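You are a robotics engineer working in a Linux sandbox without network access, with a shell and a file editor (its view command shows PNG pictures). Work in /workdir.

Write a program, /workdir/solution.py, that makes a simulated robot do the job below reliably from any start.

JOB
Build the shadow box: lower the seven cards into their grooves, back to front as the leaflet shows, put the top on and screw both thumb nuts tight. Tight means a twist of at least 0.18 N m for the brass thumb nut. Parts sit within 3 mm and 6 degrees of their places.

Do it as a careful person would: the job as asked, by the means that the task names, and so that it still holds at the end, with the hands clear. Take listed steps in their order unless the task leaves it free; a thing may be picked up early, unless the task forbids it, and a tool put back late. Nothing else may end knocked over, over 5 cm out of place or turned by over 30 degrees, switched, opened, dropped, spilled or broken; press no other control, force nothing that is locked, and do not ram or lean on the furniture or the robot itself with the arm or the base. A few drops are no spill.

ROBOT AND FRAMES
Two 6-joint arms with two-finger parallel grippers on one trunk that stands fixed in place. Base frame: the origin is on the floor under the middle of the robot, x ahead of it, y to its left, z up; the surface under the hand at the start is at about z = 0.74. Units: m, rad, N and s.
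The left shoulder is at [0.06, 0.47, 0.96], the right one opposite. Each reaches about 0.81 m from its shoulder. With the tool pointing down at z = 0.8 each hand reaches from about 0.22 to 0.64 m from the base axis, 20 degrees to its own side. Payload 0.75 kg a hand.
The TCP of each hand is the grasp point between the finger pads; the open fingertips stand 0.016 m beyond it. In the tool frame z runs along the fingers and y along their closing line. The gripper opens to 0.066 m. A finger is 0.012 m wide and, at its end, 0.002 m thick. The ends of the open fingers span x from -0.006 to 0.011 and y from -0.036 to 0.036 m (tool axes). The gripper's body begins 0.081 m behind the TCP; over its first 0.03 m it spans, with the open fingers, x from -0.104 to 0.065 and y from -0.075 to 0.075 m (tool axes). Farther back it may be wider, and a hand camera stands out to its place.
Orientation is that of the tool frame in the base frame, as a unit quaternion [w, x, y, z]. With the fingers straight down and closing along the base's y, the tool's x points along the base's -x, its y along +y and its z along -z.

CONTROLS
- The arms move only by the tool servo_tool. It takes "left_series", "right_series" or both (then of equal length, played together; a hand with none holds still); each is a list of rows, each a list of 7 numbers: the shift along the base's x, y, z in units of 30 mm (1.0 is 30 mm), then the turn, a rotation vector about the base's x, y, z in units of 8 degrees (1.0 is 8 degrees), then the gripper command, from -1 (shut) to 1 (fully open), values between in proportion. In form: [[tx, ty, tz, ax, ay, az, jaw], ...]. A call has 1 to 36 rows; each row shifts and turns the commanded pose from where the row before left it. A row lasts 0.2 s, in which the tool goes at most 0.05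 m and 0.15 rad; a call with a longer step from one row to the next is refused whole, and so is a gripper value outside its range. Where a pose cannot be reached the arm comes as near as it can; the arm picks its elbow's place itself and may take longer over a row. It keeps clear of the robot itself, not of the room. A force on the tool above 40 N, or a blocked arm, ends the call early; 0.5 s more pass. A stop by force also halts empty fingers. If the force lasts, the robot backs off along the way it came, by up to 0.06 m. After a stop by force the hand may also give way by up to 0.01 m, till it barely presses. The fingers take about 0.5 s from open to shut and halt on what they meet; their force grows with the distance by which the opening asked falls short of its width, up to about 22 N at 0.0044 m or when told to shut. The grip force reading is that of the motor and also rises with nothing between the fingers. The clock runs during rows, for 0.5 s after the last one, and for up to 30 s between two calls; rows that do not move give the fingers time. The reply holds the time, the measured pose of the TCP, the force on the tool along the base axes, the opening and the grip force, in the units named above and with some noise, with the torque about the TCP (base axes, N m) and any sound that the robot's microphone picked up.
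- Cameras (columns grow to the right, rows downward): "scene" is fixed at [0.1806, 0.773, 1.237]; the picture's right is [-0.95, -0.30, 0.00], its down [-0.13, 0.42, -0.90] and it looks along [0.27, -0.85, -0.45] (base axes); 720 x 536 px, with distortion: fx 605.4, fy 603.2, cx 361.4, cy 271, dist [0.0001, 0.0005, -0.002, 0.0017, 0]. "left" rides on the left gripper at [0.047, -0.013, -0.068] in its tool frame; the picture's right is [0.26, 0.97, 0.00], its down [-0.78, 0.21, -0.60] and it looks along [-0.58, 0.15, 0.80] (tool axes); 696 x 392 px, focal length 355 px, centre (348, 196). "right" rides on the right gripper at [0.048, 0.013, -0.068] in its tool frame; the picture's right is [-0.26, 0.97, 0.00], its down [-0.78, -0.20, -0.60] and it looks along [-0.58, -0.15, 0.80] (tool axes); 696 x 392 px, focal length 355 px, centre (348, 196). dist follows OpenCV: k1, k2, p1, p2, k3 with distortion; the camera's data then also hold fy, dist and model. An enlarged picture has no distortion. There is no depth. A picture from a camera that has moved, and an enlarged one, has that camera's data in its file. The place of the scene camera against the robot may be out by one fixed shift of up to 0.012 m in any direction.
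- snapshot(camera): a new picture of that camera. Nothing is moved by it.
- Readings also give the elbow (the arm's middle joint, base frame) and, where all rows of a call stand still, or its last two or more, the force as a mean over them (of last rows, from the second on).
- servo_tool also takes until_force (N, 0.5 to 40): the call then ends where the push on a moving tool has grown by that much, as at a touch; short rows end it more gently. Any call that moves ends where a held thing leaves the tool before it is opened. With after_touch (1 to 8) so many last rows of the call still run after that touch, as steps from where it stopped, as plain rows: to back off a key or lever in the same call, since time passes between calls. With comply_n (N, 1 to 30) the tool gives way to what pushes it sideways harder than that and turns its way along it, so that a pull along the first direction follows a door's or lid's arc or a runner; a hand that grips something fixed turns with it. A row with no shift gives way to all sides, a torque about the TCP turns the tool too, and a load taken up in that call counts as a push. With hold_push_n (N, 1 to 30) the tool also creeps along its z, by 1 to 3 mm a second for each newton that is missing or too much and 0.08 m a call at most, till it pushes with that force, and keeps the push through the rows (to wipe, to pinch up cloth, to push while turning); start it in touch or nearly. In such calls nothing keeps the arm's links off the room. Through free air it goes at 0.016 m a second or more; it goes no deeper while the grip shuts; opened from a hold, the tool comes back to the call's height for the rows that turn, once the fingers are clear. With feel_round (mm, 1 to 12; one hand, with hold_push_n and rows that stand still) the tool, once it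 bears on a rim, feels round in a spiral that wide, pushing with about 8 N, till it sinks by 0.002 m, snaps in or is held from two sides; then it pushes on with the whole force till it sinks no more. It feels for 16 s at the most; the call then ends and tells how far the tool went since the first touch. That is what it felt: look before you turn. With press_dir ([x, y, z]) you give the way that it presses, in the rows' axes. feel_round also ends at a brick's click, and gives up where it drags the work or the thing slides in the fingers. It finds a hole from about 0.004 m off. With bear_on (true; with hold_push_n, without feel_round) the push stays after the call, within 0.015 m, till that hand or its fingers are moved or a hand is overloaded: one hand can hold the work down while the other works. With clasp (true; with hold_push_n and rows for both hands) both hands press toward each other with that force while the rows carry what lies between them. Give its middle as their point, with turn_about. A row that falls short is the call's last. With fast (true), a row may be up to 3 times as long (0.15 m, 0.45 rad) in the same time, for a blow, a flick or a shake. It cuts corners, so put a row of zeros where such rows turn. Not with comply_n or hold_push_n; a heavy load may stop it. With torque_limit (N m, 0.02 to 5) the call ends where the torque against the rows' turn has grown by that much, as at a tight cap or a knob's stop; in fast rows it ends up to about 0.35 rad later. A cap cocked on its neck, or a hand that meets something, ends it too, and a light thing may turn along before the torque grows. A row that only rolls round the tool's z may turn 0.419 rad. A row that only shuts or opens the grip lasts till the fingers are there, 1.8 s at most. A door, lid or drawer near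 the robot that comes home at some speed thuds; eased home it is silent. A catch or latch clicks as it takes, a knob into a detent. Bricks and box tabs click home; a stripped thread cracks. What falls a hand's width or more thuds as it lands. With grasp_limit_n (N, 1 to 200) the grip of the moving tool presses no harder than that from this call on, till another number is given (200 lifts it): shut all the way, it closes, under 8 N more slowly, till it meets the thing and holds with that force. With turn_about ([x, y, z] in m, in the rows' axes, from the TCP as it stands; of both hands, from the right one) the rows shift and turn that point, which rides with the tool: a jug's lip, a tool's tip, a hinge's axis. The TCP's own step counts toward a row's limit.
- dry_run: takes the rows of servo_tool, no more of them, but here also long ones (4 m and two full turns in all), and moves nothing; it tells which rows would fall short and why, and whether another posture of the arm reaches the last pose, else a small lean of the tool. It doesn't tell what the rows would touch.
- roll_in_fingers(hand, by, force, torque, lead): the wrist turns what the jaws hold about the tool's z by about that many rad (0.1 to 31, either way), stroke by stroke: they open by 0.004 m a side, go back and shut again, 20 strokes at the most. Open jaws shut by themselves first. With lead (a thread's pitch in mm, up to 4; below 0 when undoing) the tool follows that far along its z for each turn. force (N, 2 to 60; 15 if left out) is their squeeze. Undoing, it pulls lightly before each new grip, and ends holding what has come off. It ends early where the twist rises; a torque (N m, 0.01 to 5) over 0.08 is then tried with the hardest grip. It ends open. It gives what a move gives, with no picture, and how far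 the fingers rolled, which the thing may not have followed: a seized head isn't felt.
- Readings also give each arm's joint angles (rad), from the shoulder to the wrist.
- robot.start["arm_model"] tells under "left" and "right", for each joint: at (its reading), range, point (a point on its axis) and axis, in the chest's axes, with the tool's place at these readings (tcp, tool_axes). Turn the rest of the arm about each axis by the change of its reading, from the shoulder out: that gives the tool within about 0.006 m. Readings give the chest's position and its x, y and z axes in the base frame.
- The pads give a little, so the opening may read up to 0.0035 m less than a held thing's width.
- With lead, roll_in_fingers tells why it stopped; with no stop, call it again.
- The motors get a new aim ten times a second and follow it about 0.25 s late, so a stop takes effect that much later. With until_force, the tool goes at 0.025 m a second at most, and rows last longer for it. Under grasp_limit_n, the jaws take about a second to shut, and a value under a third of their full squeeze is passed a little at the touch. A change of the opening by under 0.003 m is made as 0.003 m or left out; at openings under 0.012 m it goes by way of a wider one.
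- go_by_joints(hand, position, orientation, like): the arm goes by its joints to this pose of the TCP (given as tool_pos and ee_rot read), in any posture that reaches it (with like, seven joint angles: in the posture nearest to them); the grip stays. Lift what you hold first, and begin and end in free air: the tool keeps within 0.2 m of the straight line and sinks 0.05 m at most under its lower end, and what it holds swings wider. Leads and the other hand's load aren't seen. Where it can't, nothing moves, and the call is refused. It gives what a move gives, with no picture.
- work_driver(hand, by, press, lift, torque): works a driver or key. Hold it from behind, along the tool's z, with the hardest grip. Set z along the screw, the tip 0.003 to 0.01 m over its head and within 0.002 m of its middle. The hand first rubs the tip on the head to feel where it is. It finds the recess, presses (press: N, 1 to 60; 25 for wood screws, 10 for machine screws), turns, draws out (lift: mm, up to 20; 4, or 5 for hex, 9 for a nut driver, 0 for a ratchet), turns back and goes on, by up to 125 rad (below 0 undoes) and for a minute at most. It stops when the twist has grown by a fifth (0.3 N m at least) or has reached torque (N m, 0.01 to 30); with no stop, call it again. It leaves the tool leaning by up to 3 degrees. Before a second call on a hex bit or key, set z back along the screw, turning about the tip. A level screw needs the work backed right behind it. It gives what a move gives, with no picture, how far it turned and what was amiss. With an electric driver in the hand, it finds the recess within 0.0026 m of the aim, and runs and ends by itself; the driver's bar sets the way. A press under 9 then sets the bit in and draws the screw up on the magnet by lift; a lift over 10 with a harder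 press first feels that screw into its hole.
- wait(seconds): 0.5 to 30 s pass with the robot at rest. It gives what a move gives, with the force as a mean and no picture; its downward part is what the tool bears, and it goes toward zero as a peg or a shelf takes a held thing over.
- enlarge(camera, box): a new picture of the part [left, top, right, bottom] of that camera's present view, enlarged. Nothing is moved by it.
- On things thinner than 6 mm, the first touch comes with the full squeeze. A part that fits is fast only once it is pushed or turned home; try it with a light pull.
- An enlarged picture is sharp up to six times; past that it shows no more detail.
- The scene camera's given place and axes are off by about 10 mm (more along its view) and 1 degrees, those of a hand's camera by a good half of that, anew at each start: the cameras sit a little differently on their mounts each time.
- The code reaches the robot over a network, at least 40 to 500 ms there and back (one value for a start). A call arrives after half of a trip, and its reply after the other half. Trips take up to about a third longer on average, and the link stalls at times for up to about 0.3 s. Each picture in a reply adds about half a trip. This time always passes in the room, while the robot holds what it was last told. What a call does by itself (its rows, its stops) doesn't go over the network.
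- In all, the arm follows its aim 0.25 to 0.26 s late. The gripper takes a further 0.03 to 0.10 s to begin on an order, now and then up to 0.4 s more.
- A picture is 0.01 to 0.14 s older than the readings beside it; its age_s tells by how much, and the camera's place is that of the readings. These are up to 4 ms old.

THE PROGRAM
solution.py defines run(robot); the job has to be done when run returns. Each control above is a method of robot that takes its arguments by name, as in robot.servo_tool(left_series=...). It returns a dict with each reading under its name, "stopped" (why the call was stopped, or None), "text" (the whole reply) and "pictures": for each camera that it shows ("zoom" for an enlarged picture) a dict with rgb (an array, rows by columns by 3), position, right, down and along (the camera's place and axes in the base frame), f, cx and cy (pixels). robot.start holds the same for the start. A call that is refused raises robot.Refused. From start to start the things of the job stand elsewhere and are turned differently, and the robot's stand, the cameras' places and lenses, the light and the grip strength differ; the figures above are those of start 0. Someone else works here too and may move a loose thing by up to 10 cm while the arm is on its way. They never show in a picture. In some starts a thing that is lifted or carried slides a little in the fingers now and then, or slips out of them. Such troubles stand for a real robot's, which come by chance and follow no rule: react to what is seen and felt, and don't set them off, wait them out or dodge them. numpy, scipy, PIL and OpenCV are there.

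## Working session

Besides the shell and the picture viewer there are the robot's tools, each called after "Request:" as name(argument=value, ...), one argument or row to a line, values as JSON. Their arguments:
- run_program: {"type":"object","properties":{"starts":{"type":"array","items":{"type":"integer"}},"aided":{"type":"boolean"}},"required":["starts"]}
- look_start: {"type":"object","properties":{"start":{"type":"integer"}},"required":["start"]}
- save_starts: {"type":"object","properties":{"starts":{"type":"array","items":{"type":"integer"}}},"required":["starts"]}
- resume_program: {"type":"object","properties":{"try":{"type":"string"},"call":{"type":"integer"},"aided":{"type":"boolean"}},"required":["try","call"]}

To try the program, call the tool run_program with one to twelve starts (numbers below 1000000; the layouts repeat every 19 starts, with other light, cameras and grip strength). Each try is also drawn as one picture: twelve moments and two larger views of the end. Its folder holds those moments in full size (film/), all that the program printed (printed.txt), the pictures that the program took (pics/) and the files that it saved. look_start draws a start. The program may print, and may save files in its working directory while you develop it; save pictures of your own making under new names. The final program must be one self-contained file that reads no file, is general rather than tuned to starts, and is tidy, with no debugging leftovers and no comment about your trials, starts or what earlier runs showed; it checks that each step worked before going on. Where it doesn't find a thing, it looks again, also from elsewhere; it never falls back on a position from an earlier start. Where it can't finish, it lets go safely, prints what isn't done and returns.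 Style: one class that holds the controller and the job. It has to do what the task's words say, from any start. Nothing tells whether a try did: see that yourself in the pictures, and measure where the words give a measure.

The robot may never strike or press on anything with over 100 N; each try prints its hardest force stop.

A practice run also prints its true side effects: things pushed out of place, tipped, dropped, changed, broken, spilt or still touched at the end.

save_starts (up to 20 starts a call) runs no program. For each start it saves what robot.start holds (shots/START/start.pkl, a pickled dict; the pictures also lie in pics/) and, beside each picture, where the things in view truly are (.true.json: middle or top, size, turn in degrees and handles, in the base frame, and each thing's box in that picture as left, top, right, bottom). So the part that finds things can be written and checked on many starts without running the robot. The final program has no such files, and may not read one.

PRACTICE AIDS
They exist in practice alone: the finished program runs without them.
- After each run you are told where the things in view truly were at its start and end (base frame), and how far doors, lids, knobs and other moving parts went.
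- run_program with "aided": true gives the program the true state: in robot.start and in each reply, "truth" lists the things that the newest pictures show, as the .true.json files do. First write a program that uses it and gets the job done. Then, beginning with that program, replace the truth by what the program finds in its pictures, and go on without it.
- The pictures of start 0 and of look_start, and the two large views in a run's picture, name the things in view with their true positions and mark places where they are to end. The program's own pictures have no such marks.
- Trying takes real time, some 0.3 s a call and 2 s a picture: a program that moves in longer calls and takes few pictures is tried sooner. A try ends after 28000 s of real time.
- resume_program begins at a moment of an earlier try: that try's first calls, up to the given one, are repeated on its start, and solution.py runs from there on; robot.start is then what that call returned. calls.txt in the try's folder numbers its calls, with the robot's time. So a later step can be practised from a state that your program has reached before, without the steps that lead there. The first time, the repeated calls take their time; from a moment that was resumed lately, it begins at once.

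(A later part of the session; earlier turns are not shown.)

```bash
cd /workdir && sed -n 1100,1471p solution.py
```

```text
        if not self.card_is_home(hand, colour):
            raise Trouble("it has not gone down its groove")

    # The top

    def strain(self, hand, T):
        """How awkward it is for the arm to have its tool at T."""
        yaw, *lean = tool_angles(T)
        far = max(self.stretch(hand, T) - 0.56, 0)
        return (far / 0.02) ** 4 + ((SIDE[hand] * yaw / DEG - 20) / 80) ** 4 + (norm(lean) / DEG / 30) ** 2

    def has_room(self, T):
        """Whether a hand keeps clear of the box and the cards' holders at T, and where it looks before going there."""
        things = [(self.shape, self.frame)] + [(HOLDER, place) for place in self.holders()]
        parts = finger_model(ROUND_OPENING, whole=True), GRIPPER
        return all(gap(thing, part, inv(place) @ T @ shift(z=back)) > 2 * MM
                   for (thing, place), part, back in product(things, parts, (0, -0.045)))

    def round_grip(self, hand, point, place, goals):
        """The grip on a round part that suits its place and one of its goals best.

        Returns the part's pose in the tool's frame, and that goal.
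        """
        choices = []
        for lean, yaw in product(range(-30, 31, 10), ALL_ROUND):
            axes = rotmat([0, 0, yaw]) @ tool_pose((0, 0, 0), 0, (0, -lean * DEG))[:3, :3]
            grip = pose(point + [0, 0, 5 * MM * abs(axes[2, 0])] - axes @ FINGERTIP, axes)
            strain, best = min((self.strain(hand, goal @ grip), k) for k, goal in enumerate(goals))
            choices.append((strain + self.strain(hand, place @ grip) + 5 * (lean < 0), grip, goals[best]))
        for _, deep, goal in sorted(choices, key=lambda choice: choice[0]):
            for grip in (deep, shift(z=3 * MM) @ deep):
                if not any(self.is_awkward(hand, T @ grip) for T in (place, goal)) and self.has_room(place @ grip):
                    return inv(grip), goal
        raise Trouble("the hand has no room to take it")

    def measure_top(self, hand, held):
        """Find the frame and the held top in the other hand's picture. Returns the top's pose in the tool's frame."""
        pic = self.see_with_frame(hand, [(TOP, self.tool(hand) @ held)])
        tool = inv(self.camera(pic)) @ self.tool(hand)
        slips = [pivot(KNOB, np.array([x, y, z]) @ held[:3, :3] * DEG)
                 for x in (-6, 0, 6) for y in range(-24, 25, 6) for z in (-6, 0, 6)]
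        T, quality = fit_held(pic, TOP, tool @ held, slips, 0.04 * pic["f"], FAIR)
        if quality < 0.5:
            raise Trouble("it is not in the fingers")
        return inv(tool) @ T

    def top_is_on(self, hand):
        """Whether the other hand sees the top lie flat on the frame."""
        seat = shift(z=WALL_TOP)
        pic = self.see_with_frame(hand, [(TOP, self.frame @ seat)])
        frame = inv(self.camera(pic)) @ self.frame
        T, quality, _ = fit(pic, TOP, [frame @ seat], 0.03 * pic["f"], FAIR)
        if quality < 0.62:
            return False
        off = apply(inv(frame @ seat) @ T, STUDS) - STUDS
        if np.abs(off).max() > 3 * MM:
            return False
        self.join(top_solids(*np.clip(off.mean(0)[:2] / MM, -0.8, 0.8), WALL_TOP / MM))
        return True

    def put_top_on(self):
        if self.again and self.top_is_on("right"):
            return
        top = self.find("top")
        hand = self.nearer_hand(top[:3, 3])
        self.watch(OTHER[hand])
        ends = [self.frame @ level([0, 0, STUD_TOP], turn) for turn in (0, np.pi)]
        held, end = self.round_grip(hand, KNOB, top, ends)
        turn = inv(ends[0]) @ end
        self.travel(hand, shift(z=0.05) @ top @ inv(held))
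        pic = self.look(hand)
        back = inv(self.camera(pic))
        T, quality, _ = fit(pic, TOP, [back @ top], 0.06 * pic["f"], [0.005] * 3 + [0.03] * 3, slide=True)
        if quality < 0.45:
            raise Trouble("it is not where it was seen")
        top = inv(back) @ T
        self.grasp(hand, top @ inv(held), ROUND_OPENING, 21.4 * MM)
        held = inv(self.tool(hand)) @ top

        def holding_at(height, aside=(0, 0)):
            return self.frame @ shift(*aside, height) @ turn @ inv(held)

        self.carry(hand, holding_at(STUD_TOP + 0.027))
        for aside in SEARCH:
            held = self.measure_top(hand, held)
            self.move(hand, holding_at(STUD_TOP + 0.008), pace=0.012)
            held = self.measure_top(hand, held)
            self.line_up(hand, holding_at(STUD_TOP + 0.004, aside), apply(held, STUDS), 1 * MM)
            self.move(hand, holding_at(STUD_TOP - 0.012, aside), pace=0.006, pressing=True)
            held = self.measure_top(hand, held)
            if (apply(inv(self.frame) @ self.tool(hand) @ held, STUDS)[:, 2] < STUD_TOP - 0.005).all():
                break
            self.rise(hand, 0.02, pace=0.012)
        else:
            raise Trouble("it does not go onto the studs")
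        self.move(hand, holding_at(WALL_TOP), pace=0.008, pressing=True)
        self.release(hand, 0.04)
        if not self.top_is_on(hand):
            raise Trouble("it does not lie on the frame")

    # The nuts

    def measure_nut(self, pic, guess):
        """The pose in the tool's frame of the nut that is near the fingers."""
        eye = self.eyes[pic["hand"]]
        slips = [pivot(NUT_MIDDLE, tip * DEG * guess[1, :3]) for tip in range(-30, 31, 5)]
        spread = [0.01, 0.01, 0.01, 0.06, 0.06, 0.001]
        T, quality = fit_held(pic, NUT, inv(eye) @ guess, slips, 0.1 * pic["f"], spread, slide=True)
        if quality < 0.55:
            raise Trouble("the nut is not at the fingers")
        return eye @ T

    def measure_stud(self, pic, side, nut):
        """Correct the frame's place by a picture that shows that side's stud under the nut."""
        camera = self.camera(pic)
        back = inv(camera)
        spread, blockers = [0.005] * 3 + [0.01] * 3, [(NUT, back @ nut)]
        T, quality, _ = fit(pic, self.shape, [back @ self.frame], 0.08 * pic["f"], spread, blockers, slide=True)
        if quality > 0.4:
            # From so near only a part of the box shows, which tells little of its distance and its tilt.
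            stud = np.array([0, SIDE[side] * STUD_Y, THREAD_TOP])
            known, seen = apply(back @ self.frame, stud), apply(T, stud)
            seen *= 0.3 + 0.7 * norm(known) / norm(seen)
            self.frame = level(apply(camera, seen), yaw_of(camera @ T)) @ pose(-stud)

    def nut_is_on(self, hand, side):
        """Whether the other hand sees a nut sit on the thread of that side's stud."""
        seat = shift(0, SIDE[side] * STUD_Y, THREAD_TOP)
        pic = self.see_with_frame(hand, [(NUT, self.frame @ seat)])
        expected = inv(self.camera(pic)) @ self.frame @ seat
        _, quality, _ = refine(pic, NUT, expected, [0.002] * 3 + [0.03, 0.03, 0.001], reaches=(4, 3, 2))
        if quality < 0.5:
            return False
        heights = NUT_SEAT / MM + 4, THREAD_TOP / MM + 13
        self.join([with_edges(cone(0, SIDE[side] * STUD_Y / MM, heights, (12.85, 12.85)), 0)])
        return True

    def leaning_grip(self, hand, point, yaws, lean):
        """A tool pose that pinches the point at one of the yaws, leant about its closing line, best sideways; or None."""
        outward = unit((point - self.arms[hand]["points"][1]) * [1, 1, 0])
        leant = tool_pose((0, 0, 0), 0, (0, -lean * DEG)) @ pose(-FINGERTIP) @ shift(z=2 * MM)
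        grips = [level(point, yaw) @ leant for yaw in yaws]
        grips.sort(key=lambda T: self.strain(hand, T) + 10 * (T[:3, 2] @ outward) ** 2)
        return next((T for T in grips if not self.is_awkward(hand, T) and self.has_room(T)), None)

    def tipping_grips(self, hand, nut):
        """The tool poses that take a fallen nut and set it down tipped toward upright, or else with more room round it."""
        middle, yaw = apply(nut, NUT_MIDDLE), np.arctan2(nut[1, 2], nut[0, 2])
        tilt = np.arctan2(norm(nut[:2, 2]), nut[2, 2]) / DEG
        spots = [place + [0, 0, 0.012] for place in self.vacated[:1]] + [middle + [0, 0, 0.006 * (tilt > 150)]]
        leans = (0, 15, -15, 30, -30, 45)
        for turn, spot, lean, way in product((min(15 * round(tilt / 30), 75), 0), spots, leans, (1, -1)):
            if lean + way * turn in leans:
                start = self.leaning_grip(hand, middle, ALL_ROUND if tilt > 150 else [yaw + np.pi * (way < 0)], lean)
                end = None if start is None else self.leaning_grip(hand, spot, ALL_ROUND, lean + way * turn)
                if end is not None:
                    return start, end
        raise Trouble("the hand has no room to set it upright")

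    def tip_nut(self, nut):
        """Take a fallen nut by its rim and tip it over: from upside down onto its side, and from there upright."""
        hand = self.nearer_hand(nut[:3, 3])
        start, end = self.tipping_grips(hand, nut)
        self.watch(OTHER[hand])
        self.travel(hand, start @ shift(z=-0.045))
        seen = self.tool(hand) @ self.measure_nut(self.look(hand), inv(self.tool(hand)) @ nut)
        self.grasp(hand, pose(apply(seen - nut, NUT_MIDDLE)) @ start, ROUND_OPENING, 25.4 * MM)
        self.rise(hand, 0.025, pace=0.012)
        self.travel(hand, shift(z=0.03) @ end)
        self.settle(hand, shift(z=0.02) @ end, 2.5 * MM)
        self.move(hand, end, pace=0.006, pressing=True)
        self.release(hand, ROUND_OPENING)

    def find_upright_nut(self):
        for _ in range(5):
            nut = self.find("nut")
            if nut[2, 2] > 0.95:
                return level(nut[:3, 3], 0)
            self.tip_nut(nut)
        raise Trouble("it does not stay upright")

    def put_nut_on(self, side):
        if self.again and self.nut_is_on("right", side):
            return
        nut = self.find_upright_nut()
        hand, stud = self.nearer_hand(nut[:3, 3]), SIDE[side] * STUD_Y
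        self.watch(OTHER[hand])
        ends = [self.frame @ level([0, stud, STUD_TOP + 0.015], turn) for turn in ALL_ROUND]
        held, end = self.round_grip(hand, NUT_GRIP, nut, ends)
        turn = inv(ends[0]) @ end
        self.travel(hand, nut @ inv(held) @ shift(z=-0.045))
        seen = self.tool(hand) @ self.measure_nut(self.look(hand), inv(self.tool(hand)) @ nut)
        nut = level(seen[:3, 3], 0)
        self.grasp(hand, nut @ inv(held), ROUND_OPENING, 25.4 * MM)
        self.vacated.append(nut[:3, 3])
        held = inv(self.tool(hand)) @ nut

        def holding_at(height, aside=(0, 0)):
            return self.frame @ shift(aside[0], stud + aside[1], height) @ turn @ inv(held)

        self.carry(hand, holding_at(STUD_TOP + 0.03))
        for aside in SEARCH:
            self.see_with_frame(hand, [(NUT, self.tool(hand) @ held)])
            self.move(hand, holding_at(STUD_TOP + 0.014), pace=0.012)
            pic = self.look(hand)
            held = self.measure_nut(pic, held)
            self.measure_stud(pic, side, self.tool(hand) @ held)
            self.line_up(hand, holding_at(STUD_TOP + 0.004, aside), [held[:3, 3]], 0.8 * MM)
            self.move(hand, holding_at(THREAD_TOP - 0.002, aside), pace=0.006, pressing=True)
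            held = self.measure_nut(self.look(hand), held)
            nut = inv(self.frame) @ self.tool(hand) @ held
            if nut[2, 3] < THREAD_TOP + 0.004 and norm(nut[:2, 2]) < 10 * DEG:
                break
            self.rise(hand, 0.015, pace=0.012)
        else:
            raise Trouble("it does not go onto its stud")
        self.release(hand, 0.04)
        if not self.nut_is_on(hand, side):
            raise Trouble("it does not sit on its stud")

    def wrist(self, hand):
        """The last joint's angle, counted the way that tightens."""
        return -SIDE[hand] * self.angles(hand)[5]

    def roll(self, hand, by, rate=0.41, **options):
        """Set the jaws, then turn the last joint alone."""
        count = int(abs(by) / rate) + 1
        return self.play(hand, [np.zeros(6)] + [np.r_[0, 0, 0, self.spindles[hand] * by / count]] * count, **options)

    def find_spindle(self, hand, by):
        """Learn the axis of the commanded pose, from which the tool sags, by the wobble of a roll in free air."""
        self.spindles[hand] = before = self.reading(hand)[:3, 2]
        turn = rotmat(before * by)
        self.roll(hand, by)
        wobble = np.linalg.lstsq(turn - np.eye(3), self.reading(hand)[:3, 2] - before, rcond=1e-3)[0]
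        self.spindles[hand] = unit(before + turn @ wobble)

    def steady_box(self, hand):
        """Hold the box by the nut on the hand's side, too lightly to undo it."""
        nut = self.frame @ shift(0, SIDE[hand] * STUD_Y, NUT_SEAT + 0.003)
        grip = self.pinch(hand, apply(nut, [0, 0, 0.01]), yaw_of(self.frame), 55 * DEG) @ shift(z=0.004)
        self.jaws[hand] = 0.05
        self.travel(hand, shift(z=0.02) @ grip @ shift(z=-0.03))
        self.move(hand, grip @ shift(z=-0.025))
        seen = self.tool(hand) @ self.measure_nut(self.look(hand), inv(self.tool(hand)) @ nut)
        grip = pose((seen - nut)[:3, 3]) @ grip
        self.move(hand, grip, pace=0.012)
        self.settle(hand, grip, 1.8 * MM)
        if self.grip(hand, 0, grasp_limit_n=12) < 0.02:
            raise Trouble("the other hand missed its hold")

    def follow_nut(self, nut, seat):
        """Correct the frame's place by a nut that is on its thread. Returns the nut's height over its seat."""
        off = apply(inv(self.frame @ seat), nut[:3, 3])
        height = np.clip(off[2], 0, THREAD_TOP - NUT_SEAT)
        self.frame = self.frame @ pose(off - [0, 0, height])
        return height

    def centre_on_nut(self, hand):
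        """Bring the fingers round the nut, with the wrist's axis on the stud. Returns the nut's height over its seat."""
        seat = shift(0, SIDE[hand] * STUD_Y, NUT_SEAT)
        for _ in range(5):
            pic = self.look(hand)
            nut = self.tool(hand) @ self.measure_nut(pic, inv(self.tool(hand)) @ self.frame @ seat @ shift(z=0.003))
            self.follow_nut(nut, seat)
            self.measure_stud(pic, hand, nut)
            height = self.follow_nut(nut, seat)
            goal = tool_pose(nut[:3, 3] + [0, 0, 0.02], yaw_of(self.frame) + 90 * DEG) @ shift(-0.7 * MM)
            off = apply(inv(goal), self.tool(hand)[:3, 3])
            if (np.abs(off) < [2 * MM, 3.5 * MM, 1.9 * MM]).all():
                break
            if off[2] < -0.015:
                self.settle(hand, shift(z=0.018) @ goal, 2.5 * MM)
            self.move(hand, goal, pace=0.012)
            self.settle(hand, goal, 1.4 * MM, 3)
        return height

    def firm_up(self, hand):
        """Turn the gripped nut on in small steps, till it is firm or slips. Returns the most that two steps bore."""
        twists, most = [0], 0
        while len(twists) < 25 and most < FIRM and self.wrist(hand) < 2.95:
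            self.play(hand, [np.r_[0, 0, 0, self.spindles[hand] * 0.04]] + [np.zeros(6)] * 2)
            twists.append(-np.dot(self.state[hand + "_wrist_torque"], self.reading(hand)[:3, 2]))
            if self.state[hand + "_opening"] < 0.021 or (most > TIGHT and twists[-1] < most - 0.1):
                break
            most = max(most, np.mean(twists[-2:]))
        return most

    def tighten(self, hand):
        """Screw the nut on the hand's side down, stroke by stroke, while the other hand holds the box."""
        self.steady_box(OTHER[hand])
        for _ in range(4):
            self.jaws[hand] = 0.036
            self.travel(hand, tool_pose(apply(self.frame, [0, SIDE[hand] * STUD_Y, 0.155]), yaw_of(self.frame) - 50 * DEG))
            self.find_spindle(hand, -140 * DEG)
            for _ in range(20):
                height, start = self.centre_on_nut(hand), self.wrist(hand)
                self.jaws[hand] = 0
                if self.roll(hand, min(3.6, 2.6 - start), 0.41 if height > 1.3 * MM else 0.2, torque_limit=0.12):
                    break
                self.jaws[hand] = 0.036
                self.roll(hand, start - self.wrist(hand))
            else:
                raise Trouble("the nut does not run down")
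            borne = self.firm_up(hand) if height < 3 * MM else 0
            self.release(hand, 0.036)
            if borne > TIGHT:
                break
        else:
            raise Trouble("the nut does not get tight")
        print(f"The {hand} nut is down and bore {borne:.2f} N m.")
        self.grip(OTHER[hand], 0.05, grasp_limit_n=200)
        self.release(OTHER[hand], 0.05)

    # The job

    def let_go(self):
        """Put what the hands hold back where it was taken, and lift them clear."""
        for hand in SIDE:
            if hand in self.taken and not self.is_empty(hand):
                self.rise(hand, 0.03)
                self.travel(hand, shift(z=0.03) @ self.taken[hand], 0.23)
                self.settle(hand, shift(z=0.02) @ self.taken[hand])
                self.move(hand, self.taken[hand], pace=0.008, pressing=True)
            self.grip(hand, min(self.state[hand + "_opening"] + 0.02, OPEN), grasp_limit_n=200)
            self.release(hand, self.jaws[hand])

    def recover(self):
        """Empty the hands and make sure of the frame's place."""
        self.let_go()
        if self.home is not None:
            try:
                self.see_with_frame("right")
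            except Trouble:
                self.seek_frame()

    def attempt(self, name, step, *arguments):
        """Do a step, starting it anew where it goes wrong. Returns whether it is done."""
        for _ in range(5):
            try:
                if self.again:
                    self.recover()
                step(*arguments)
                self.again = False
                return True
            except Trouble as trouble:
                print(f"Trouble with {name}: {trouble}.")
                self.again = True
        return False

    def clear_hands(self):
        for hand, side in SIDE.items():
            self.park(hand, side * 0.28)

    def build(self):
        """Assemble the box, where each step needs the one before, and then do the steps that finish it."""
        steps = [("finding the parts", self.survey), ("drawing the frame near", self.draw_frame_near)]
        steps += [(f"putting the {colour} card in", self.insert_card, colour) for colour in CARDS]
        steps += [("putting the top on", self.put_top_on)]
        steps += [(f"putting the {side} nut on", self.put_nut_on, side) for side in SIDE]
        finish = [(f"tightening the {side} nut", self.tighten, side) for side in ("right", "left")]
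        finish += [("putting the box back", self.put_box_back)]
        while steps and self.attempt(*steps[0]):
            del steps[0]
        undone = steps + finish if steps else [step for step in finish if not self.attempt(*step)]
        self.attempt("clearing the hands", self.clear_hands)
        print("Not done: " + "; ".join(step[0] for step in undone) + "." if undone else "The shadow box is built.")


def run(robot):
    ShadowBox(robot).build()
```

```bash
cd /workdir && python3 - <<'E'
import ast,re,collections
src=open('solution.py').read()
t=ast.parse(src)
names=[]
for n in ast.walk(t):
    if isinstance(n,ast.FunctionDef): names.append(n.name)
for n in t.body:
    if isinstance(n,ast.Assign):
        for x in ast.walk(n.targets[0]):
            if isinstance(x,ast.Name): names.append(x.id)
    if isinstance(n,(ast.Import,ast.ImportFrom)):
        names+= [a.asname or a.name for a in n.names]
for n in names:
    c=len(re.findall(r'\b'+re.escape(n)+r'\b',src))
    if c<2: print('unused',n)
print(re.findall(r'open\(|import os|pickle|truth|note\(',src))
E
cp solution.py dev/solution_v8.py; cp -r src src_v8
```

```text
unused __init__
[]
```

Request:
run_program(
  starts=[310,311,312,313,314,315,316,317,318,319,320,321],
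)

```text
start 310: the program ran to its end; ended at 788 s after 427 calls; force stops 0; side effects: none; picture: runs/052_start310/film.png
truly, at the start (base frame, m): black tree card middle [0.36, -0.18, 0.787], turned -90.0 degrees; green meadow card middle [0.355, 0.195, 0.787], turned -90.0 degrees; teal pine wood card middle [0.48, -0.18, 0.787], turned -90.0 degrees; blue hill card middle [0.415, 0.195, 0.787], turned -90.0 degrees; purple mountain card middle [0.42, -0.18, 0.787], turned -90.0 degrees; pink cloud card middle [0.295, 0.195, 0.787], turned -90.0 degrees; yellow sun card middle [0.475, 0.195, 0.787], turned -90.0 degrees; oak top with a knob middle [0.431, 0.401, 0.767], turned 107.0 degrees; brass thumb nut middle [0.455, -0.3, 0.751], turned 90.0 degrees; brass thumb nut middle [0.385, -0.3, 0.751], turned 90.0 degrees; grooved oak frame middle [0.399, 0.01, 0.802], turned -90.0 degrees; shadow box project tray middle [0.38, 0.01, 0.75], turned -90.0 degrees
truly, at the end (base frame, m): black tree card middle [0.363, 0.007, 0.797], turned -96.0 degrees; green meadow card middle [0.372, 0.006, 0.797], turned -95.0 degrees; teal pine wood card middle [0.381, 0.005, 0.797], turned -95.0 degrees; oak top with a knob middle [0.39, 0.004, 0.851], turned 85.0 degrees; brass thumb nut middle [0.397, 0.07, 0.852], turned 60.0 degrees; brass thumb nut middle [0.384, -0.063, 0.852], turned 63.0 degrees; grooved oak frame middle [0.39, 0.004, 0.802], turned -95.0 degrees; shadow box project tray middle [0.38, 0.01, 0.75], turned -90.0 degrees
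The right nut is down and bore 0.34 N m.
The left nut is down and bore 0.32 N m.
The shadow box is built.

start 311: the program ran to its end; ended at 853 s after 433 calls; force stops 0; side effects: none; picture: runs/052_start311/film.png
truly, at the start (base frame, m): black tree card middle [0.41, -0.18, 0.787], turned -90.0 degrees; green meadow card middle [0.405, 0.195, 0.787], turned -90.0 degrees; teal pine wood card middle [0.53, -0.18, 0.787], turned -90.0 degrees; blue hill card middle [0.465, 0.195, 0.787], turned -90.0 degrees; purple mountain card middle [0.47, -0.18, 0.787], turned -90.0 degrees; pink cloud card middle [0.345, 0.195, 0.787], turned -90.0 degrees; yellow sun card middle [0.525, 0.195, 0.787], turned -90.0 degrees; oak top with a knob middle [0.379, 0.382, 0.765], turned 44.0 degrees; brass thumb nut middle [0.505, -0.3, 0.751], turned 90.0 degrees; brass thumb nut middle [0.435, -0.3, 0.751], turned 90.0 degrees; grooved oak frame middle [0.449, 0.01, 0.802], turned -90.0 degrees; shadow box project tray middle [0.43, 0.01, 0.75], turned -90.0 degrees
truly, at the end (base frame, m): black tree card middle [0.424, 0.005, 0.797], turned -90.0 degrees; green meadow card middle [0.433, 0.005, 0.797], turned -90.0 degrees; teal pine wood card middle [0.442, 0.006, 0.797], turned -90.0 degrees; oak top with a knob middle [0.451, 0.007, 0.851], turned -89.0 degrees; brass thumb nut middle [0.452, -0.061, 0.852], turned -4.0 degrees; brass thumb nut middle [0.451, 0.073, 0.852], turned 78.0 degrees; grooved oak frame middle [0.451, 0.006, 0.802], turned -90.0 degrees; shadow box project tray middle [0.43, 0.01, 0.75], turned -90.0 degrees
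The right nut is down and bore 0.32 N m.
The left nut is down and bore 0.32 N m.
The shadow box is built.

start 312: the program ran to its end; ended at 666 s after 340 calls; force stops 0; side effects: none; picture: runs/052_start312/film.png
truly, at the start (base frame, m): black tree card middle [0.46, -0.18, 0.787], turned -90.0 degrees; green meadow card middle [0.455, 0.195, 0.787], turned -90.0 degrees; teal pine wood card middle [0.58, -0.18, 0.787], turned -90.0 degrees; blue hill card middle [0.515, 0.195, 0.787], turned -90.0 degrees; purple mountain card middle [0.52, -0.18, 0.787], turned -90.0 degrees; pink cloud card middle [0.395, 0.195, 0.787], turned -90.0 degrees; yellow sun card middle [0.575, 0.195, 0.787], turned -90.0 degrees; oak top with a knob middle [0.588, 0.368, 0.767], turned 174.0 degrees; brass thumb nut middle [0.571, -0.312, 0.751], turned -27.0 degrees; brass thumb nut middle [0.485, -0.3, 0.751], turned 90.0 degrees; grooved oak frame middle [0.499, 0.01, 0.802], turned -90.0 degrees; shadow box project tray middle [0.48, 0.01, 0.75], turned -90.0 degrees
truly, at the end (base frame, m): black tree card middle [0.397, 0.005, 0.797], turned -90.0 degrees; green meadow card middle [0.406, 0.005, 0.797], turned -90.0 degrees; teal pine wood card middle [0.415, 0.005, 0.797], turned -90.0 degrees; blue hill card middle [0.424, 0.005, 0.797], turned -90.0 degrees; oak top with a knob middle [0.424, 0.005, 0.851], turned 90.0 degrees; brass thumb nut middle [0.6, -0.289, 0.751], turned -49.0 degrees; brass thumb nut middle [0.425, 0.071, 0.857], turned 143.0 degrees; grooved oak frame middle [0.424, 0.004, 0.802], turned -90.0 degrees; shadow box project tray middle [0.48, 0.01, 0.75], turned -90.0 degrees
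Trouble with putting the right nut on: it has slipped out of the fingers.
Trouble with putting the right nut on: the nut is not at the fingers.
Trouble with putting the right nut on: the nut is not at the fingers.
Trouble with putting the right nut on: the nut is not at the fingers.
Trouble with putting the right nut on: the nut is not at the fingers.
Not done: putting the right nut on; tightening the right nut; tightening the left nut; putting the box back.

start 313: the program ran to its end; ended at 752 s after 479 calls; force stops 0; side effects: none; picture: runs/052_start313/film.png
truly, at the start (base frame, m): black tree card middle [0.46, -0.18, 0.787], turned -90.0 degrees; green meadow card middle [0.455, 0.195, 0.787], turned -90.0 degrees; teal pine wood card middle [0.58, -0.18, 0.787], turned -90.0 degrees; blue hill card middle [0.515, 0.195, 0.787], turned -90.0 degrees; purple mountain card middle [0.52, -0.18, 0.787], turned -90.0 degrees; pink cloud card middle [0.395, 0.195, 0.787], turned -90.0 degrees; yellow sun card middle [0.575, 0.195, 0.787], turned -90.0 degrees; oak top with a knob middle [0.406, 0.357, 0.764], turned -112.0 degrees; brass thumb nut middle [0.555, -0.3, 0.751], turned 90.0 degrees; brass thumb nut middle [0.473, -0.295, 0.751], turned -164.0 degrees; grooved oak frame middle [0.499, 0.01, 0.802], turned -90.0 degrees; shadow box project tray middle [0.48, 0.01, 0.75], turned -90.0 degrees
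truly, at the end (base frame, m): black tree card middle [0.472, 0.009, 0.797], turned -90.0 degrees; green meadow card middle [0.481, 0.009, 0.797], turned -90.0 degrees; teal pine wood card middle [0.491, 0.009, 0.797], turned -90.0 degrees; oak top with a knob middle [0.499, 0.009, 0.851], turned -90.0 degrees; brass thumb nut middle [0.499, -0.058, 0.852], turned 2.0 degrees; brass thumb nut middle [0.499, 0.076, 0.852], turned -162.0 degrees; grooved oak frame middle [0.499, 0.009, 0.802], turned -90.0 degrees; shadow box project tray middle [0.48, 0.01, 0.75], turned -90.0 degrees
Trouble with drawing the frame near: something is in the hand's way.
The right nut is down and bore 0.36 N m.
The left nut is down and bore 0.24 N m.
The shadow box is built.

start 314: the program ran to its end; ended at 804 s after 501 calls; force stops 0; side effects: none; picture: runs/052_start314/film.png
truly, at the start (base frame, m): black tree card middle [0.51, -0.18, 0.787], turned -90.0 degrees; green meadow card middle [0.505, 0.195, 0.787], turned -90.0 degrees; teal pine wood card middle [0.63, -0.18, 0.787], turned -90.0 degrees; blue hill card middle [0.565, 0.195, 0.787], turned -90.0 degrees; purple mountain card middle [0.57, -0.18, 0.787], turned -90.0 degrees; pink cloud card middle [0.445, 0.195, 0.787], turned -90.0 degrees; yellow sun card middle [0.625, 0.195, 0.787], turned -90.0 degrees; oak top with a knob middle [0.477, 0.325, 0.763], turned 3.0 degrees; brass thumb nut middle [0.588, -0.32, 0.751], turned 67.0 degrees; brass thumb nut middle [0.535, -0.3, 0.751], turned 90.0 degrees; grooved oak frame middle [0.549, 0.01, 0.802], turned -90.0 degrees; shadow box project tray middle [0.53, 0.01, 0.75], turned -90.0 degrees
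truly, at the end (base frame, m): black tree card middle [0.524, 0.008, 0.797], turned -91.0 degrees; green meadow card middle [0.533, 0.008, 0.797], turned -91.0 degrees; teal pine wood card middle [0.542, 0.007, 0.797], turned -91.0 degrees; oak top with a knob middle [0.551, 0.007, 0.851], turned -91.0 degrees; brass thumb nut middle [0.551, 0.074, 0.852], turned 24.0 degrees; brass thumb nut middle [0.55, -0.06, 0.852], turned 37.0 degrees; grooved oak frame middle [0.55, 0.007, 0.802], turned -91.0 degrees; shadow box project tray middle [0.53, 0.01, 0.75], turned -90.0 degrees
The right nut is down and bore 0.37 N m.
The left nut is down and bore 0.34 N m.
The shadow box is built.

start 315: the program ran to its end; ended at 894 s after 486 calls; force stops 0; side effects: none; picture: runs/052_start315/film.png
truly, at the start (base frame, m): black tree card middle [0.41, -0.28, 0.787], turned -90.0 degrees; green meadow card middle [0.405, 0.095, 0.787], turned -90.0 degrees; teal pine wood card middle [0.53, -0.28, 0.787], turned -90.0 degrees; blue hill card middle [0.465, 0.095, 0.787], turned -90.0 degrees; purple mountain card middle [0.47, -0.28, 0.787], turned -90.0 degrees; pink cloud card middle [0.345, 0.095, 0.787], turned -90.0 degrees; yellow sun card middle [0.525, 0.095, 0.787], turned -90.0 degrees; oak top with a knob middle [0.413, 0.274, 0.766], turned 100.0 degrees; brass thumb nut middle [0.505, -0.4, 0.751], turned 90.0 degrees; brass thumb nut middle [0.435, -0.4, 0.751], turned 90.0 degrees; grooved oak frame middle [0.45, -0.09, 0.802], turned -90.0 degrees; shadow box project tray middle [0.43, -0.09, 0.75], turned -90.0 degrees; shadow box leaflet middle [0.746, 0.015, 0.873], turned -89.0 degrees
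truly, at the end (base frame, m): black tree card middle [0.423, -0.091, 0.797], turned -90.0 degrees; green meadow card middle [0.432, -0.09, 0.797], turned -90.0 degrees; teal pine wood card middle [0.441, -0.091, 0.797], turned -90.0 degrees; blue hill card middle [0.45, -0.091, 0.797], turned -90.0 degrees; oak top with a knob middle [0.45, -0.089, 0.851], turned 90.0 degrees; brass thumb nut middle [0.45, -0.157, 0.852], turned 67.0 degrees; brass thumb nut middle [0.451, -0.023, 0.852], turned 32.0 degrees; grooved oak frame middle [0.45, -0.09, 0.802], turned -90.0 degrees; shadow box project tray middle [0.43, -0.09, 0.75], turned -90.0 degrees
The right nut is down and bore 0.37 N m.
The left nut is down and bore 0.35 N m.
The shadow box is built.

start 316: the program ran to its end; ended at 762 s after 498 calls; force stops 0; side effects: none; picture: runs/052_start316/film.png
truly, at the start (base frame, m): black tree card middle [0.46, -0.18, 0.787], turned -90.0 degrees; green meadow card middle [0.455, 0.195, 0.787], turned -90.0 degrees; teal pine wood card middle [0.58, -0.18, 0.787], turned -90.0 degrees; blue hill card middle [0.515, 0.195, 0.787], turned -90.0 degrees; purple mountain card middle [0.52, -0.18, 0.787], turned -90.0 degrees; pink cloud card middle [0.395, 0.195, 0.787], turned -90.0 degrees; yellow sun card middle [0.575, 0.195, 0.787], turned -90.0 degrees; oak top with a knob middle [0.406, 0.353, 0.766], turned -6.0 degrees; brass thumb nut middle [0.555, -0.3, 0.751], turned 90.0 degrees; brass thumb nut middle [0.485, -0.3, 0.751], turned 90.0 degrees; grooved oak frame middle [0.499, 0.01, 0.802], turned -90.0 degrees; shadow box project tray middle [0.48, 0.01, 0.75], turned -90.0 degrees
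truly, at the end (base frame, m): black tree card middle [0.474, 0.008, 0.797], turned -90.0 degrees; green meadow card middle [0.483, 0.009, 0.797], turned -90.0 degrees; teal pine wood card middle [0.492, 0.008, 0.797], turned -90.0 degrees; oak top with a knob middle [0.501, 0.008, 0.851], turned -90.0 degrees; brass thumb nut middle [0.501, -0.058, 0.852], turned 72.0 degrees; brass thumb nut middle [0.501, 0.076, 0.852], turned 81.0 degrees; grooved oak frame middle [0.5, 0.009, 0.802], turned -90.0 degrees; shadow box project tray middle [0.48, 0.01, 0.75], turned -90.0 degrees
The right nut is down and bore 0.33 N m.
The left nut is down and bore 0.33 N m.
The shadow box is built.

start 317: the program ran to its end; ended at 844 s after 479 calls; force stops 0; side effects: none; picture: runs/052_start317/film.png
truly, at the start (base frame, m): black tree card middle [0.41, -0.18, 0.787], turned -90.0 degrees; green meadow card middle [0.405, 0.195, 0.787], turned -90.0 degrees; teal pine wood card middle [0.53, -0.18, 0.787], turned -90.0 degrees; blue hill card middle [0.465, 0.195, 0.787], turned -90.0 degrees; purple mountain card middle [0.47, -0.18, 0.787], turned -90.0 degrees; pink cloud card middle [0.345, 0.195, 0.787], turned -90.0 degrees; yellow sun card middle [0.525, 0.195, 0.787], turned -90.0 degrees; oak top with a knob middle [0.465, 0.363, 0.766], turned -63.0 degrees; brass thumb nut middle [0.498, -0.28, 0.751], turned 155.0 degrees; brass thumb nut middle [0.439, -0.284, 0.751], turned -98.0 degrees; grooved oak frame middle [0.449, 0.01, 0.802], turned -90.0 degrees; shadow box project tray middle [0.43, 0.01, 0.75], turned -90.0 degrees; shadow box leaflet middle [0.72, 0.031, 0.873], turned -96.0 degrees
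truly, at the end (base frame, m): black tree card middle [0.404, 0.009, 0.797], turned -90.0 degrees; green meadow card middle [0.414, 0.009, 0.797], turned -90.0 degrees; teal pine wood card middle [0.422, 0.008, 0.797], turned -90.0 degrees; oak top with a knob middle [0.432, 0.01, 0.851], turned -89.0 degrees; brass thumb nut middle [0.431, 0.076, 0.852], turned 158.0 degrees; brass thumb nut middle [0.432, -0.058, 0.852], turned -156.0 degrees; grooved oak frame middle [0.431, 0.009, 0.802], turned -90.0 degrees; shadow box project tray middle [0.43, 0.01, 0.75], turned -90.0 degrees
The right nut is down and bore 0.33 N m.
The left nut is down and bore 0.33 N m.
The shadow box is built.

start 318: the program ran to its end; ended at 853 s after 545 calls; force stops 0; side effects: none; picture: runs/052_start318/film.png
truly, at the start (base frame, m): black tree card middle [0.51, -0.23, 0.787], turned -90.0 degrees; green meadow card middle [0.505, 0.145, 0.787], turned -90.0 degrees; teal pine wood card middle [0.63, -0.23, 0.787], turned -90.0 degrees; blue hill card middle [0.565, 0.145, 0.787], turned -90.0 degrees; purple mountain card middle [0.57, -0.23, 0.787], turned -90.0 degrees; pink cloud card middle [0.445, 0.145, 0.787], turned -90.0 degrees; yellow sun card middle [0.625, 0.145, 0.787], turned -90.0 degrees; oak top with a knob middle [0.432, 0.289, 0.766], turned -12.0 degrees; brass thumb nut middle [0.585, -0.356, 0.751], turned 146.0 degrees; brass thumb nut middle [0.535, -0.35, 0.751], turned 90.0 degrees; grooved oak frame middle [0.55, -0.04, 0.802], turned -90.0 degrees; shadow box project tray middle [0.53, -0.04, 0.75], turned -90.0 degrees
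truly, at the end (base frame, m): black tree card middle [0.523, -0.039, 0.797], turned -90.0 degrees; green meadow card middle [0.533, -0.04, 0.797], turned -90.0 degrees; teal pine wood card middle [0.541, -0.039, 0.797], turned -90.0 degrees; oak top with a knob middle [0.55, -0.039, 0.851], turned -90.0 degrees; brass thumb nut middle [0.55, -0.107, 0.852], turned 75.0 degrees; brass thumb nut middle [0.551, 0.027, 0.852], turned 69.0 degrees; grooved oak frame middle [0.55, -0.04, 0.802], turned -90.0 degrees; shadow box project tray middle [0.53, -0.04, 0.75], turned -90.0 degrees
The right nut is down and bore 0.34 N m.
The left nut is down and bore 0.32 N m.
The shadow box is built.

start 319: the program ran to its end; ended at 828 s after 475 calls; force stops 0; side effects: none; picture: runs/052_start319/film.png
truly, at the start (base frame, m): black tree card middle [0.51, -0.23, 0.787], turned -90.0 degrees; green meadow card middle [0.505, 0.145, 0.787], turned -90.0 degrees; teal pine wood card middle [0.63, -0.23, 0.787], turned -90.0 degrees; blue hill card middle [0.565, 0.145, 0.787], turned -90.0 degrees; purple mountain card middle [0.57, -0.23, 0.787], turned -90.0 degrees; pink cloud card middle [0.445, 0.145, 0.787], turned -90.0 degrees; yellow sun card middle [0.625, 0.145, 0.787], turned -90.0 degrees; oak top with a knob middle [0.494, 0.358, 0.767], turned 73.0 degrees; brass thumb nut middle [0.605, -0.35, 0.751], turned 90.0 degrees; brass thumb nut middle [0.535, -0.35, 0.751], turned 90.0 degrees
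truly, at the end (base frame, m): black tree card middle [0.522, -0.036, 0.797], turned -89.0 degrees; green meadow card middle [0.531, -0.036, 0.797], turned -89.0 degrees; teal pine wood card middle [0.539, -0.037, 0.797], turned -89.0 degrees; oak top with a knob middle [0.549, -0.036, 0.851], turned 91.0 degrees; brass thumb nut middle [0.549, -0.103, 0.852], turned 70.0 degrees; brass thumb nut middle [0.548, 0.031, 0.852], turned 103.0 degrees; grooved oak frame middle [0.548, -0.036, 0.802], turned -89.0 degrees; shadow box project tray middle [0.53, -0.04, 0.75], turned -90.0 degrees
The right nut is down and bore 0.34 N m.
The left nut is down and bore 0.27 N m.
The shadow box is built.

start 320: the program ran to its end; ended at 857 s after 509 calls; force stops 0; side effects: none; picture: runs/052_start320/film.png
truly, at the start (base frame, m): black tree card middle [0.51, -0.18, 0.787], turned -90.0 degrees; green meadow card middle [0.505, 0.195, 0.787], turned -90.0 degrees; teal pine wood card middle [0.63, -0.18, 0.787], turned -90.0 degrees; blue hill card middle [0.565, 0.195, 0.787], turned -90.0 degrees; purple mountain card middle [0.57, -0.18, 0.787], turned -90.0 degrees; pink cloud card middle [0.445, 0.195, 0.787], turned -90.0 degrees; yellow sun card middle [0.625, 0.195, 0.787], turned -90.0 degrees; oak top with a knob middle [0.513, 0.401, 0.767], turned -153.0 degrees; brass thumb nut middle [0.613, -0.295, 0.751], turned 72.0 degrees; brass thumb nut middle [0.535, -0.3, 0.751], turned 90.0 degrees; grooved oak frame middle [0.549, 0.01, 0.802], turned -90.0 degrees; shadow box project tray middle [0.53, 0.01, 0.75], turned -90.0 degrees
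truly, at the end (base frame, m): black tree card middle [0.523, 0.01, 0.797], turned -90.0 degrees; green meadow card middle [0.532, 0.01, 0.797], turned -90.0 degrees; teal pine wood card middle [0.541, 0.01, 0.797], turned -90.0 degrees; oak top with a knob middle [0.549, 0.01, 0.851], turned 90.0 degrees; brass thumb nut middle [0.55, 0.077, 0.852], turned 89.0 degrees; brass thumb nut middle [0.55, -0.057, 0.852], turned 37.0 degrees; grooved oak frame middle [0.549, 0.01, 0.802], turned -90.0 degrees; shadow box project tray middle [0.53, 0.01, 0.75], turned -90.0 degrees
The right nut is down and bore 0.34 N m.
The left nut is down and bore 0.25 N m.
The shadow box is built.

start 321: the program ran to its end; ended at 815 s after 497 calls; force stops 0; side effects: none; picture: runs/052_start321/film.png
truly, at the start (base frame, m): black tree card middle [0.41, -0.28, 0.787], turned -90.0 degrees; green meadow card middle [0.405, 0.095, 0.787], turned -90.0 degrees; teal pine wood card middle [0.53, -0.28, 0.787], turned -90.0 degrees; blue hill card middle [0.465, 0.095, 0.787], turned -90.0 degrees; purple mountain card middle [0.47, -0.28, 0.787], turned -90.0 degrees; pink cloud card middle [0.345, 0.095, 0.787], turned -90.0 degrees; yellow sun card middle [0.525, 0.095, 0.787], turned -90.0 degrees; oak top with a knob middle [0.435, 0.288, 0.767], turned -173.0 degrees; brass thumb nut middle [0.493, -0.414, 0.751], turned -142.0 degrees; brass thumb nut middle [0.428, -0.412, 0.751], turned 4.0 degrees; grooved oak frame middle [0.449, -0.09, 0.802], turned -90.0 degrees; shadow box project tray middle [0.43, -0.09, 0.75], turned -90.0 degrees
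truly, at the end (base frame, m): black tree card middle [0.423, -0.089, 0.797], turned -90.0 degrees; green meadow card middle [0.432, -0.089, 0.797], turned -90.0 degrees; teal pine wood card middle [0.441, -0.09, 0.797], turned -90.0 degrees; blue hill card middle [0.45, -0.089, 0.797], turned -90.0 degrees; oak top with a knob middle [0.45, -0.089, 0.851], turned 90.0 degrees; brass thumb nut middle [0.45, -0.156, 0.852], turned -154.0 degrees; brass thumb nut middle [0.451, -0.022, 0.852], turned -90.0 degrees; grooved oak frame middle [0.45, -0.089, 0.802], turned -90.0 degrees; shadow box project tray middle [0.43, -0.09, 0.75], turned -90.0 degrees
The right nut is down and bore 0.33 N m.
The left nut is down and bore 0.32 N m.
The shadow box is built.
```

```bash
cd /workdir; ls runs/052_start312 runs/052_start312/pics | tail -60; tail -100 runs/052_start312/calls.txt | cut -c1-200
```

```text
294_right.json
294_right.png
295_zoom.json
295_zoom.png
297_right.json
297_right.png
298_zoom.json
298_zoom.png
300_right.json
300_right.png
314_zoom.json
314_zoom.png
315_zoom.json
315_zoom.png
317_left.json
317_left.png
319_right.json
319_right.png
320_zoom.json
320_zoom.png
323_right.json
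323_right.png
332_zoom.json
332_zoom.png
333_zoom.json
333_zoom.png
335_left.json
335_left.png
337_right.json
337_right.png
338_zoom.json
338_zoom.png
342_right.json
342_right.png
350_zoom.json
350_zoom.png
351_zoom.json
351_zoom.png
353_left.json
353_left.png
355_right.json
355_right.png
356_zoom.json
356_zoom.png
360_right.json
360_right.png
368_zoom.json
368_zoom.png
369_zoom.json
369_zoom.png
371_left.json
371_left.png
373_right.json
373_right.png
374_zoom.json
374_zoom.png
378_right.json
378_right.png
386_zoom.json
386_zoom.png
241 472.3 s servo_tool
242 472.7 s snapshot
243 474.6 s servo_tool
244 476.1 s servo_tool
245 478.2 s servo_tool
246 478.6 s snapshot
247 480.3 s servo_tool
248 482.2 s servo_tool
249 482.6 s enlarge
250 490.3 s servo_tool
251 490.6 s snapshot
252 491.7 s enlarge
253 494.2 s servo_tool
254 494.6 s snapshot
255 496.1 s enlarge
256 500.1 s servo_tool
257 500.5 s snapshot
258 502.4 s servo_tool
259 504.1 s servo_tool
260 505.5 s servo_tool
261 507.4 s servo_tool
262 509.8 s servo_tool
263 510.9 s servo_tool
264 512.0 s servo_tool
265 513.9 s servo_tool
266 515.3 s servo_tool
267 516.4 s servo_tool
268 518.3 s servo_tool
269 520.0 s servo_tool
270 520.4 s enlarge
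271 521.6 s enlarge
272 526.4 s servo_tool
273 526.8 s snapshot
274 529.7 s servo_tool
275 530.1 s snapshot
276 531.4 s enlarge
277 536.1 s servo_tool
278 541.2 s servo_tool
279 541.6 s snapshot
280 543.1 s servo_tool
281 544.2 s servo_tool
282 546.1 s servo_tool
283 547.3 s servo_tool
284 548.4 s servo_tool
285 550.3 s servo_tool
286 552.0 s servo_tool
287 552.4 s enlarge
288 553.7 s enlarge
289 558.6 s servo_tool
290 559.0 s snapshot
291 564.5 s servo_tool
292 564.9 s snapshot
293 565.9 s enlarge
294 570.5 s servo_tool
295 575.7 s servo_tool
296 576.1 s snapshot
297 577.5 s servo_tool
298 578.6 s servo_tool
299 580.6 s servo_tool
300 581.7 s servo_tool
301 582.8 s servo_tool
302 584.8 s servo_tool
303 586.5 s servo_tool
304 586.9 s enlarge
305 588.1 s enlarge
306 592.9 s servo_tool
307 593.3 s snapshot
308 598.8 s servo_tool
309 599.2 s snapshot
310 600.1 s enlarge
311 604.8 s servo_tool
312 610.0 s servo_tool
313 610.4 s snapshot
314 611.9 s servo_tool
315 613.0 s servo_tool
316 614.9 s servo_tool
317 616.0 s servo_tool
318 617.1 s servo_tool
319 619.1 s servo_tool
320 620.8 s servo_tool
321 621.2 s enlarge
322 622.4 s enlarge
323 627.2 s servo_tool
324 627.6 s snapshot
325 633.1 s servo_tool
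326 633.5 s snapshot
327 634.3 s enlarge
328 639.0 s servo_tool
329 644.1 s servo_tool
330 644.5 s snapshot
331 646.0 s servo_tool
332 647.1 s servo_tool
333 649.0 s servo_tool
334 650.1 s servo_tool
335 651.2 s servo_tool
336 653.2 s servo_tool
337 654.9 s servo_tool
338 655.3 s enlarge
339 660.2 s servo_tool
340 665.3 s servo_tool
```

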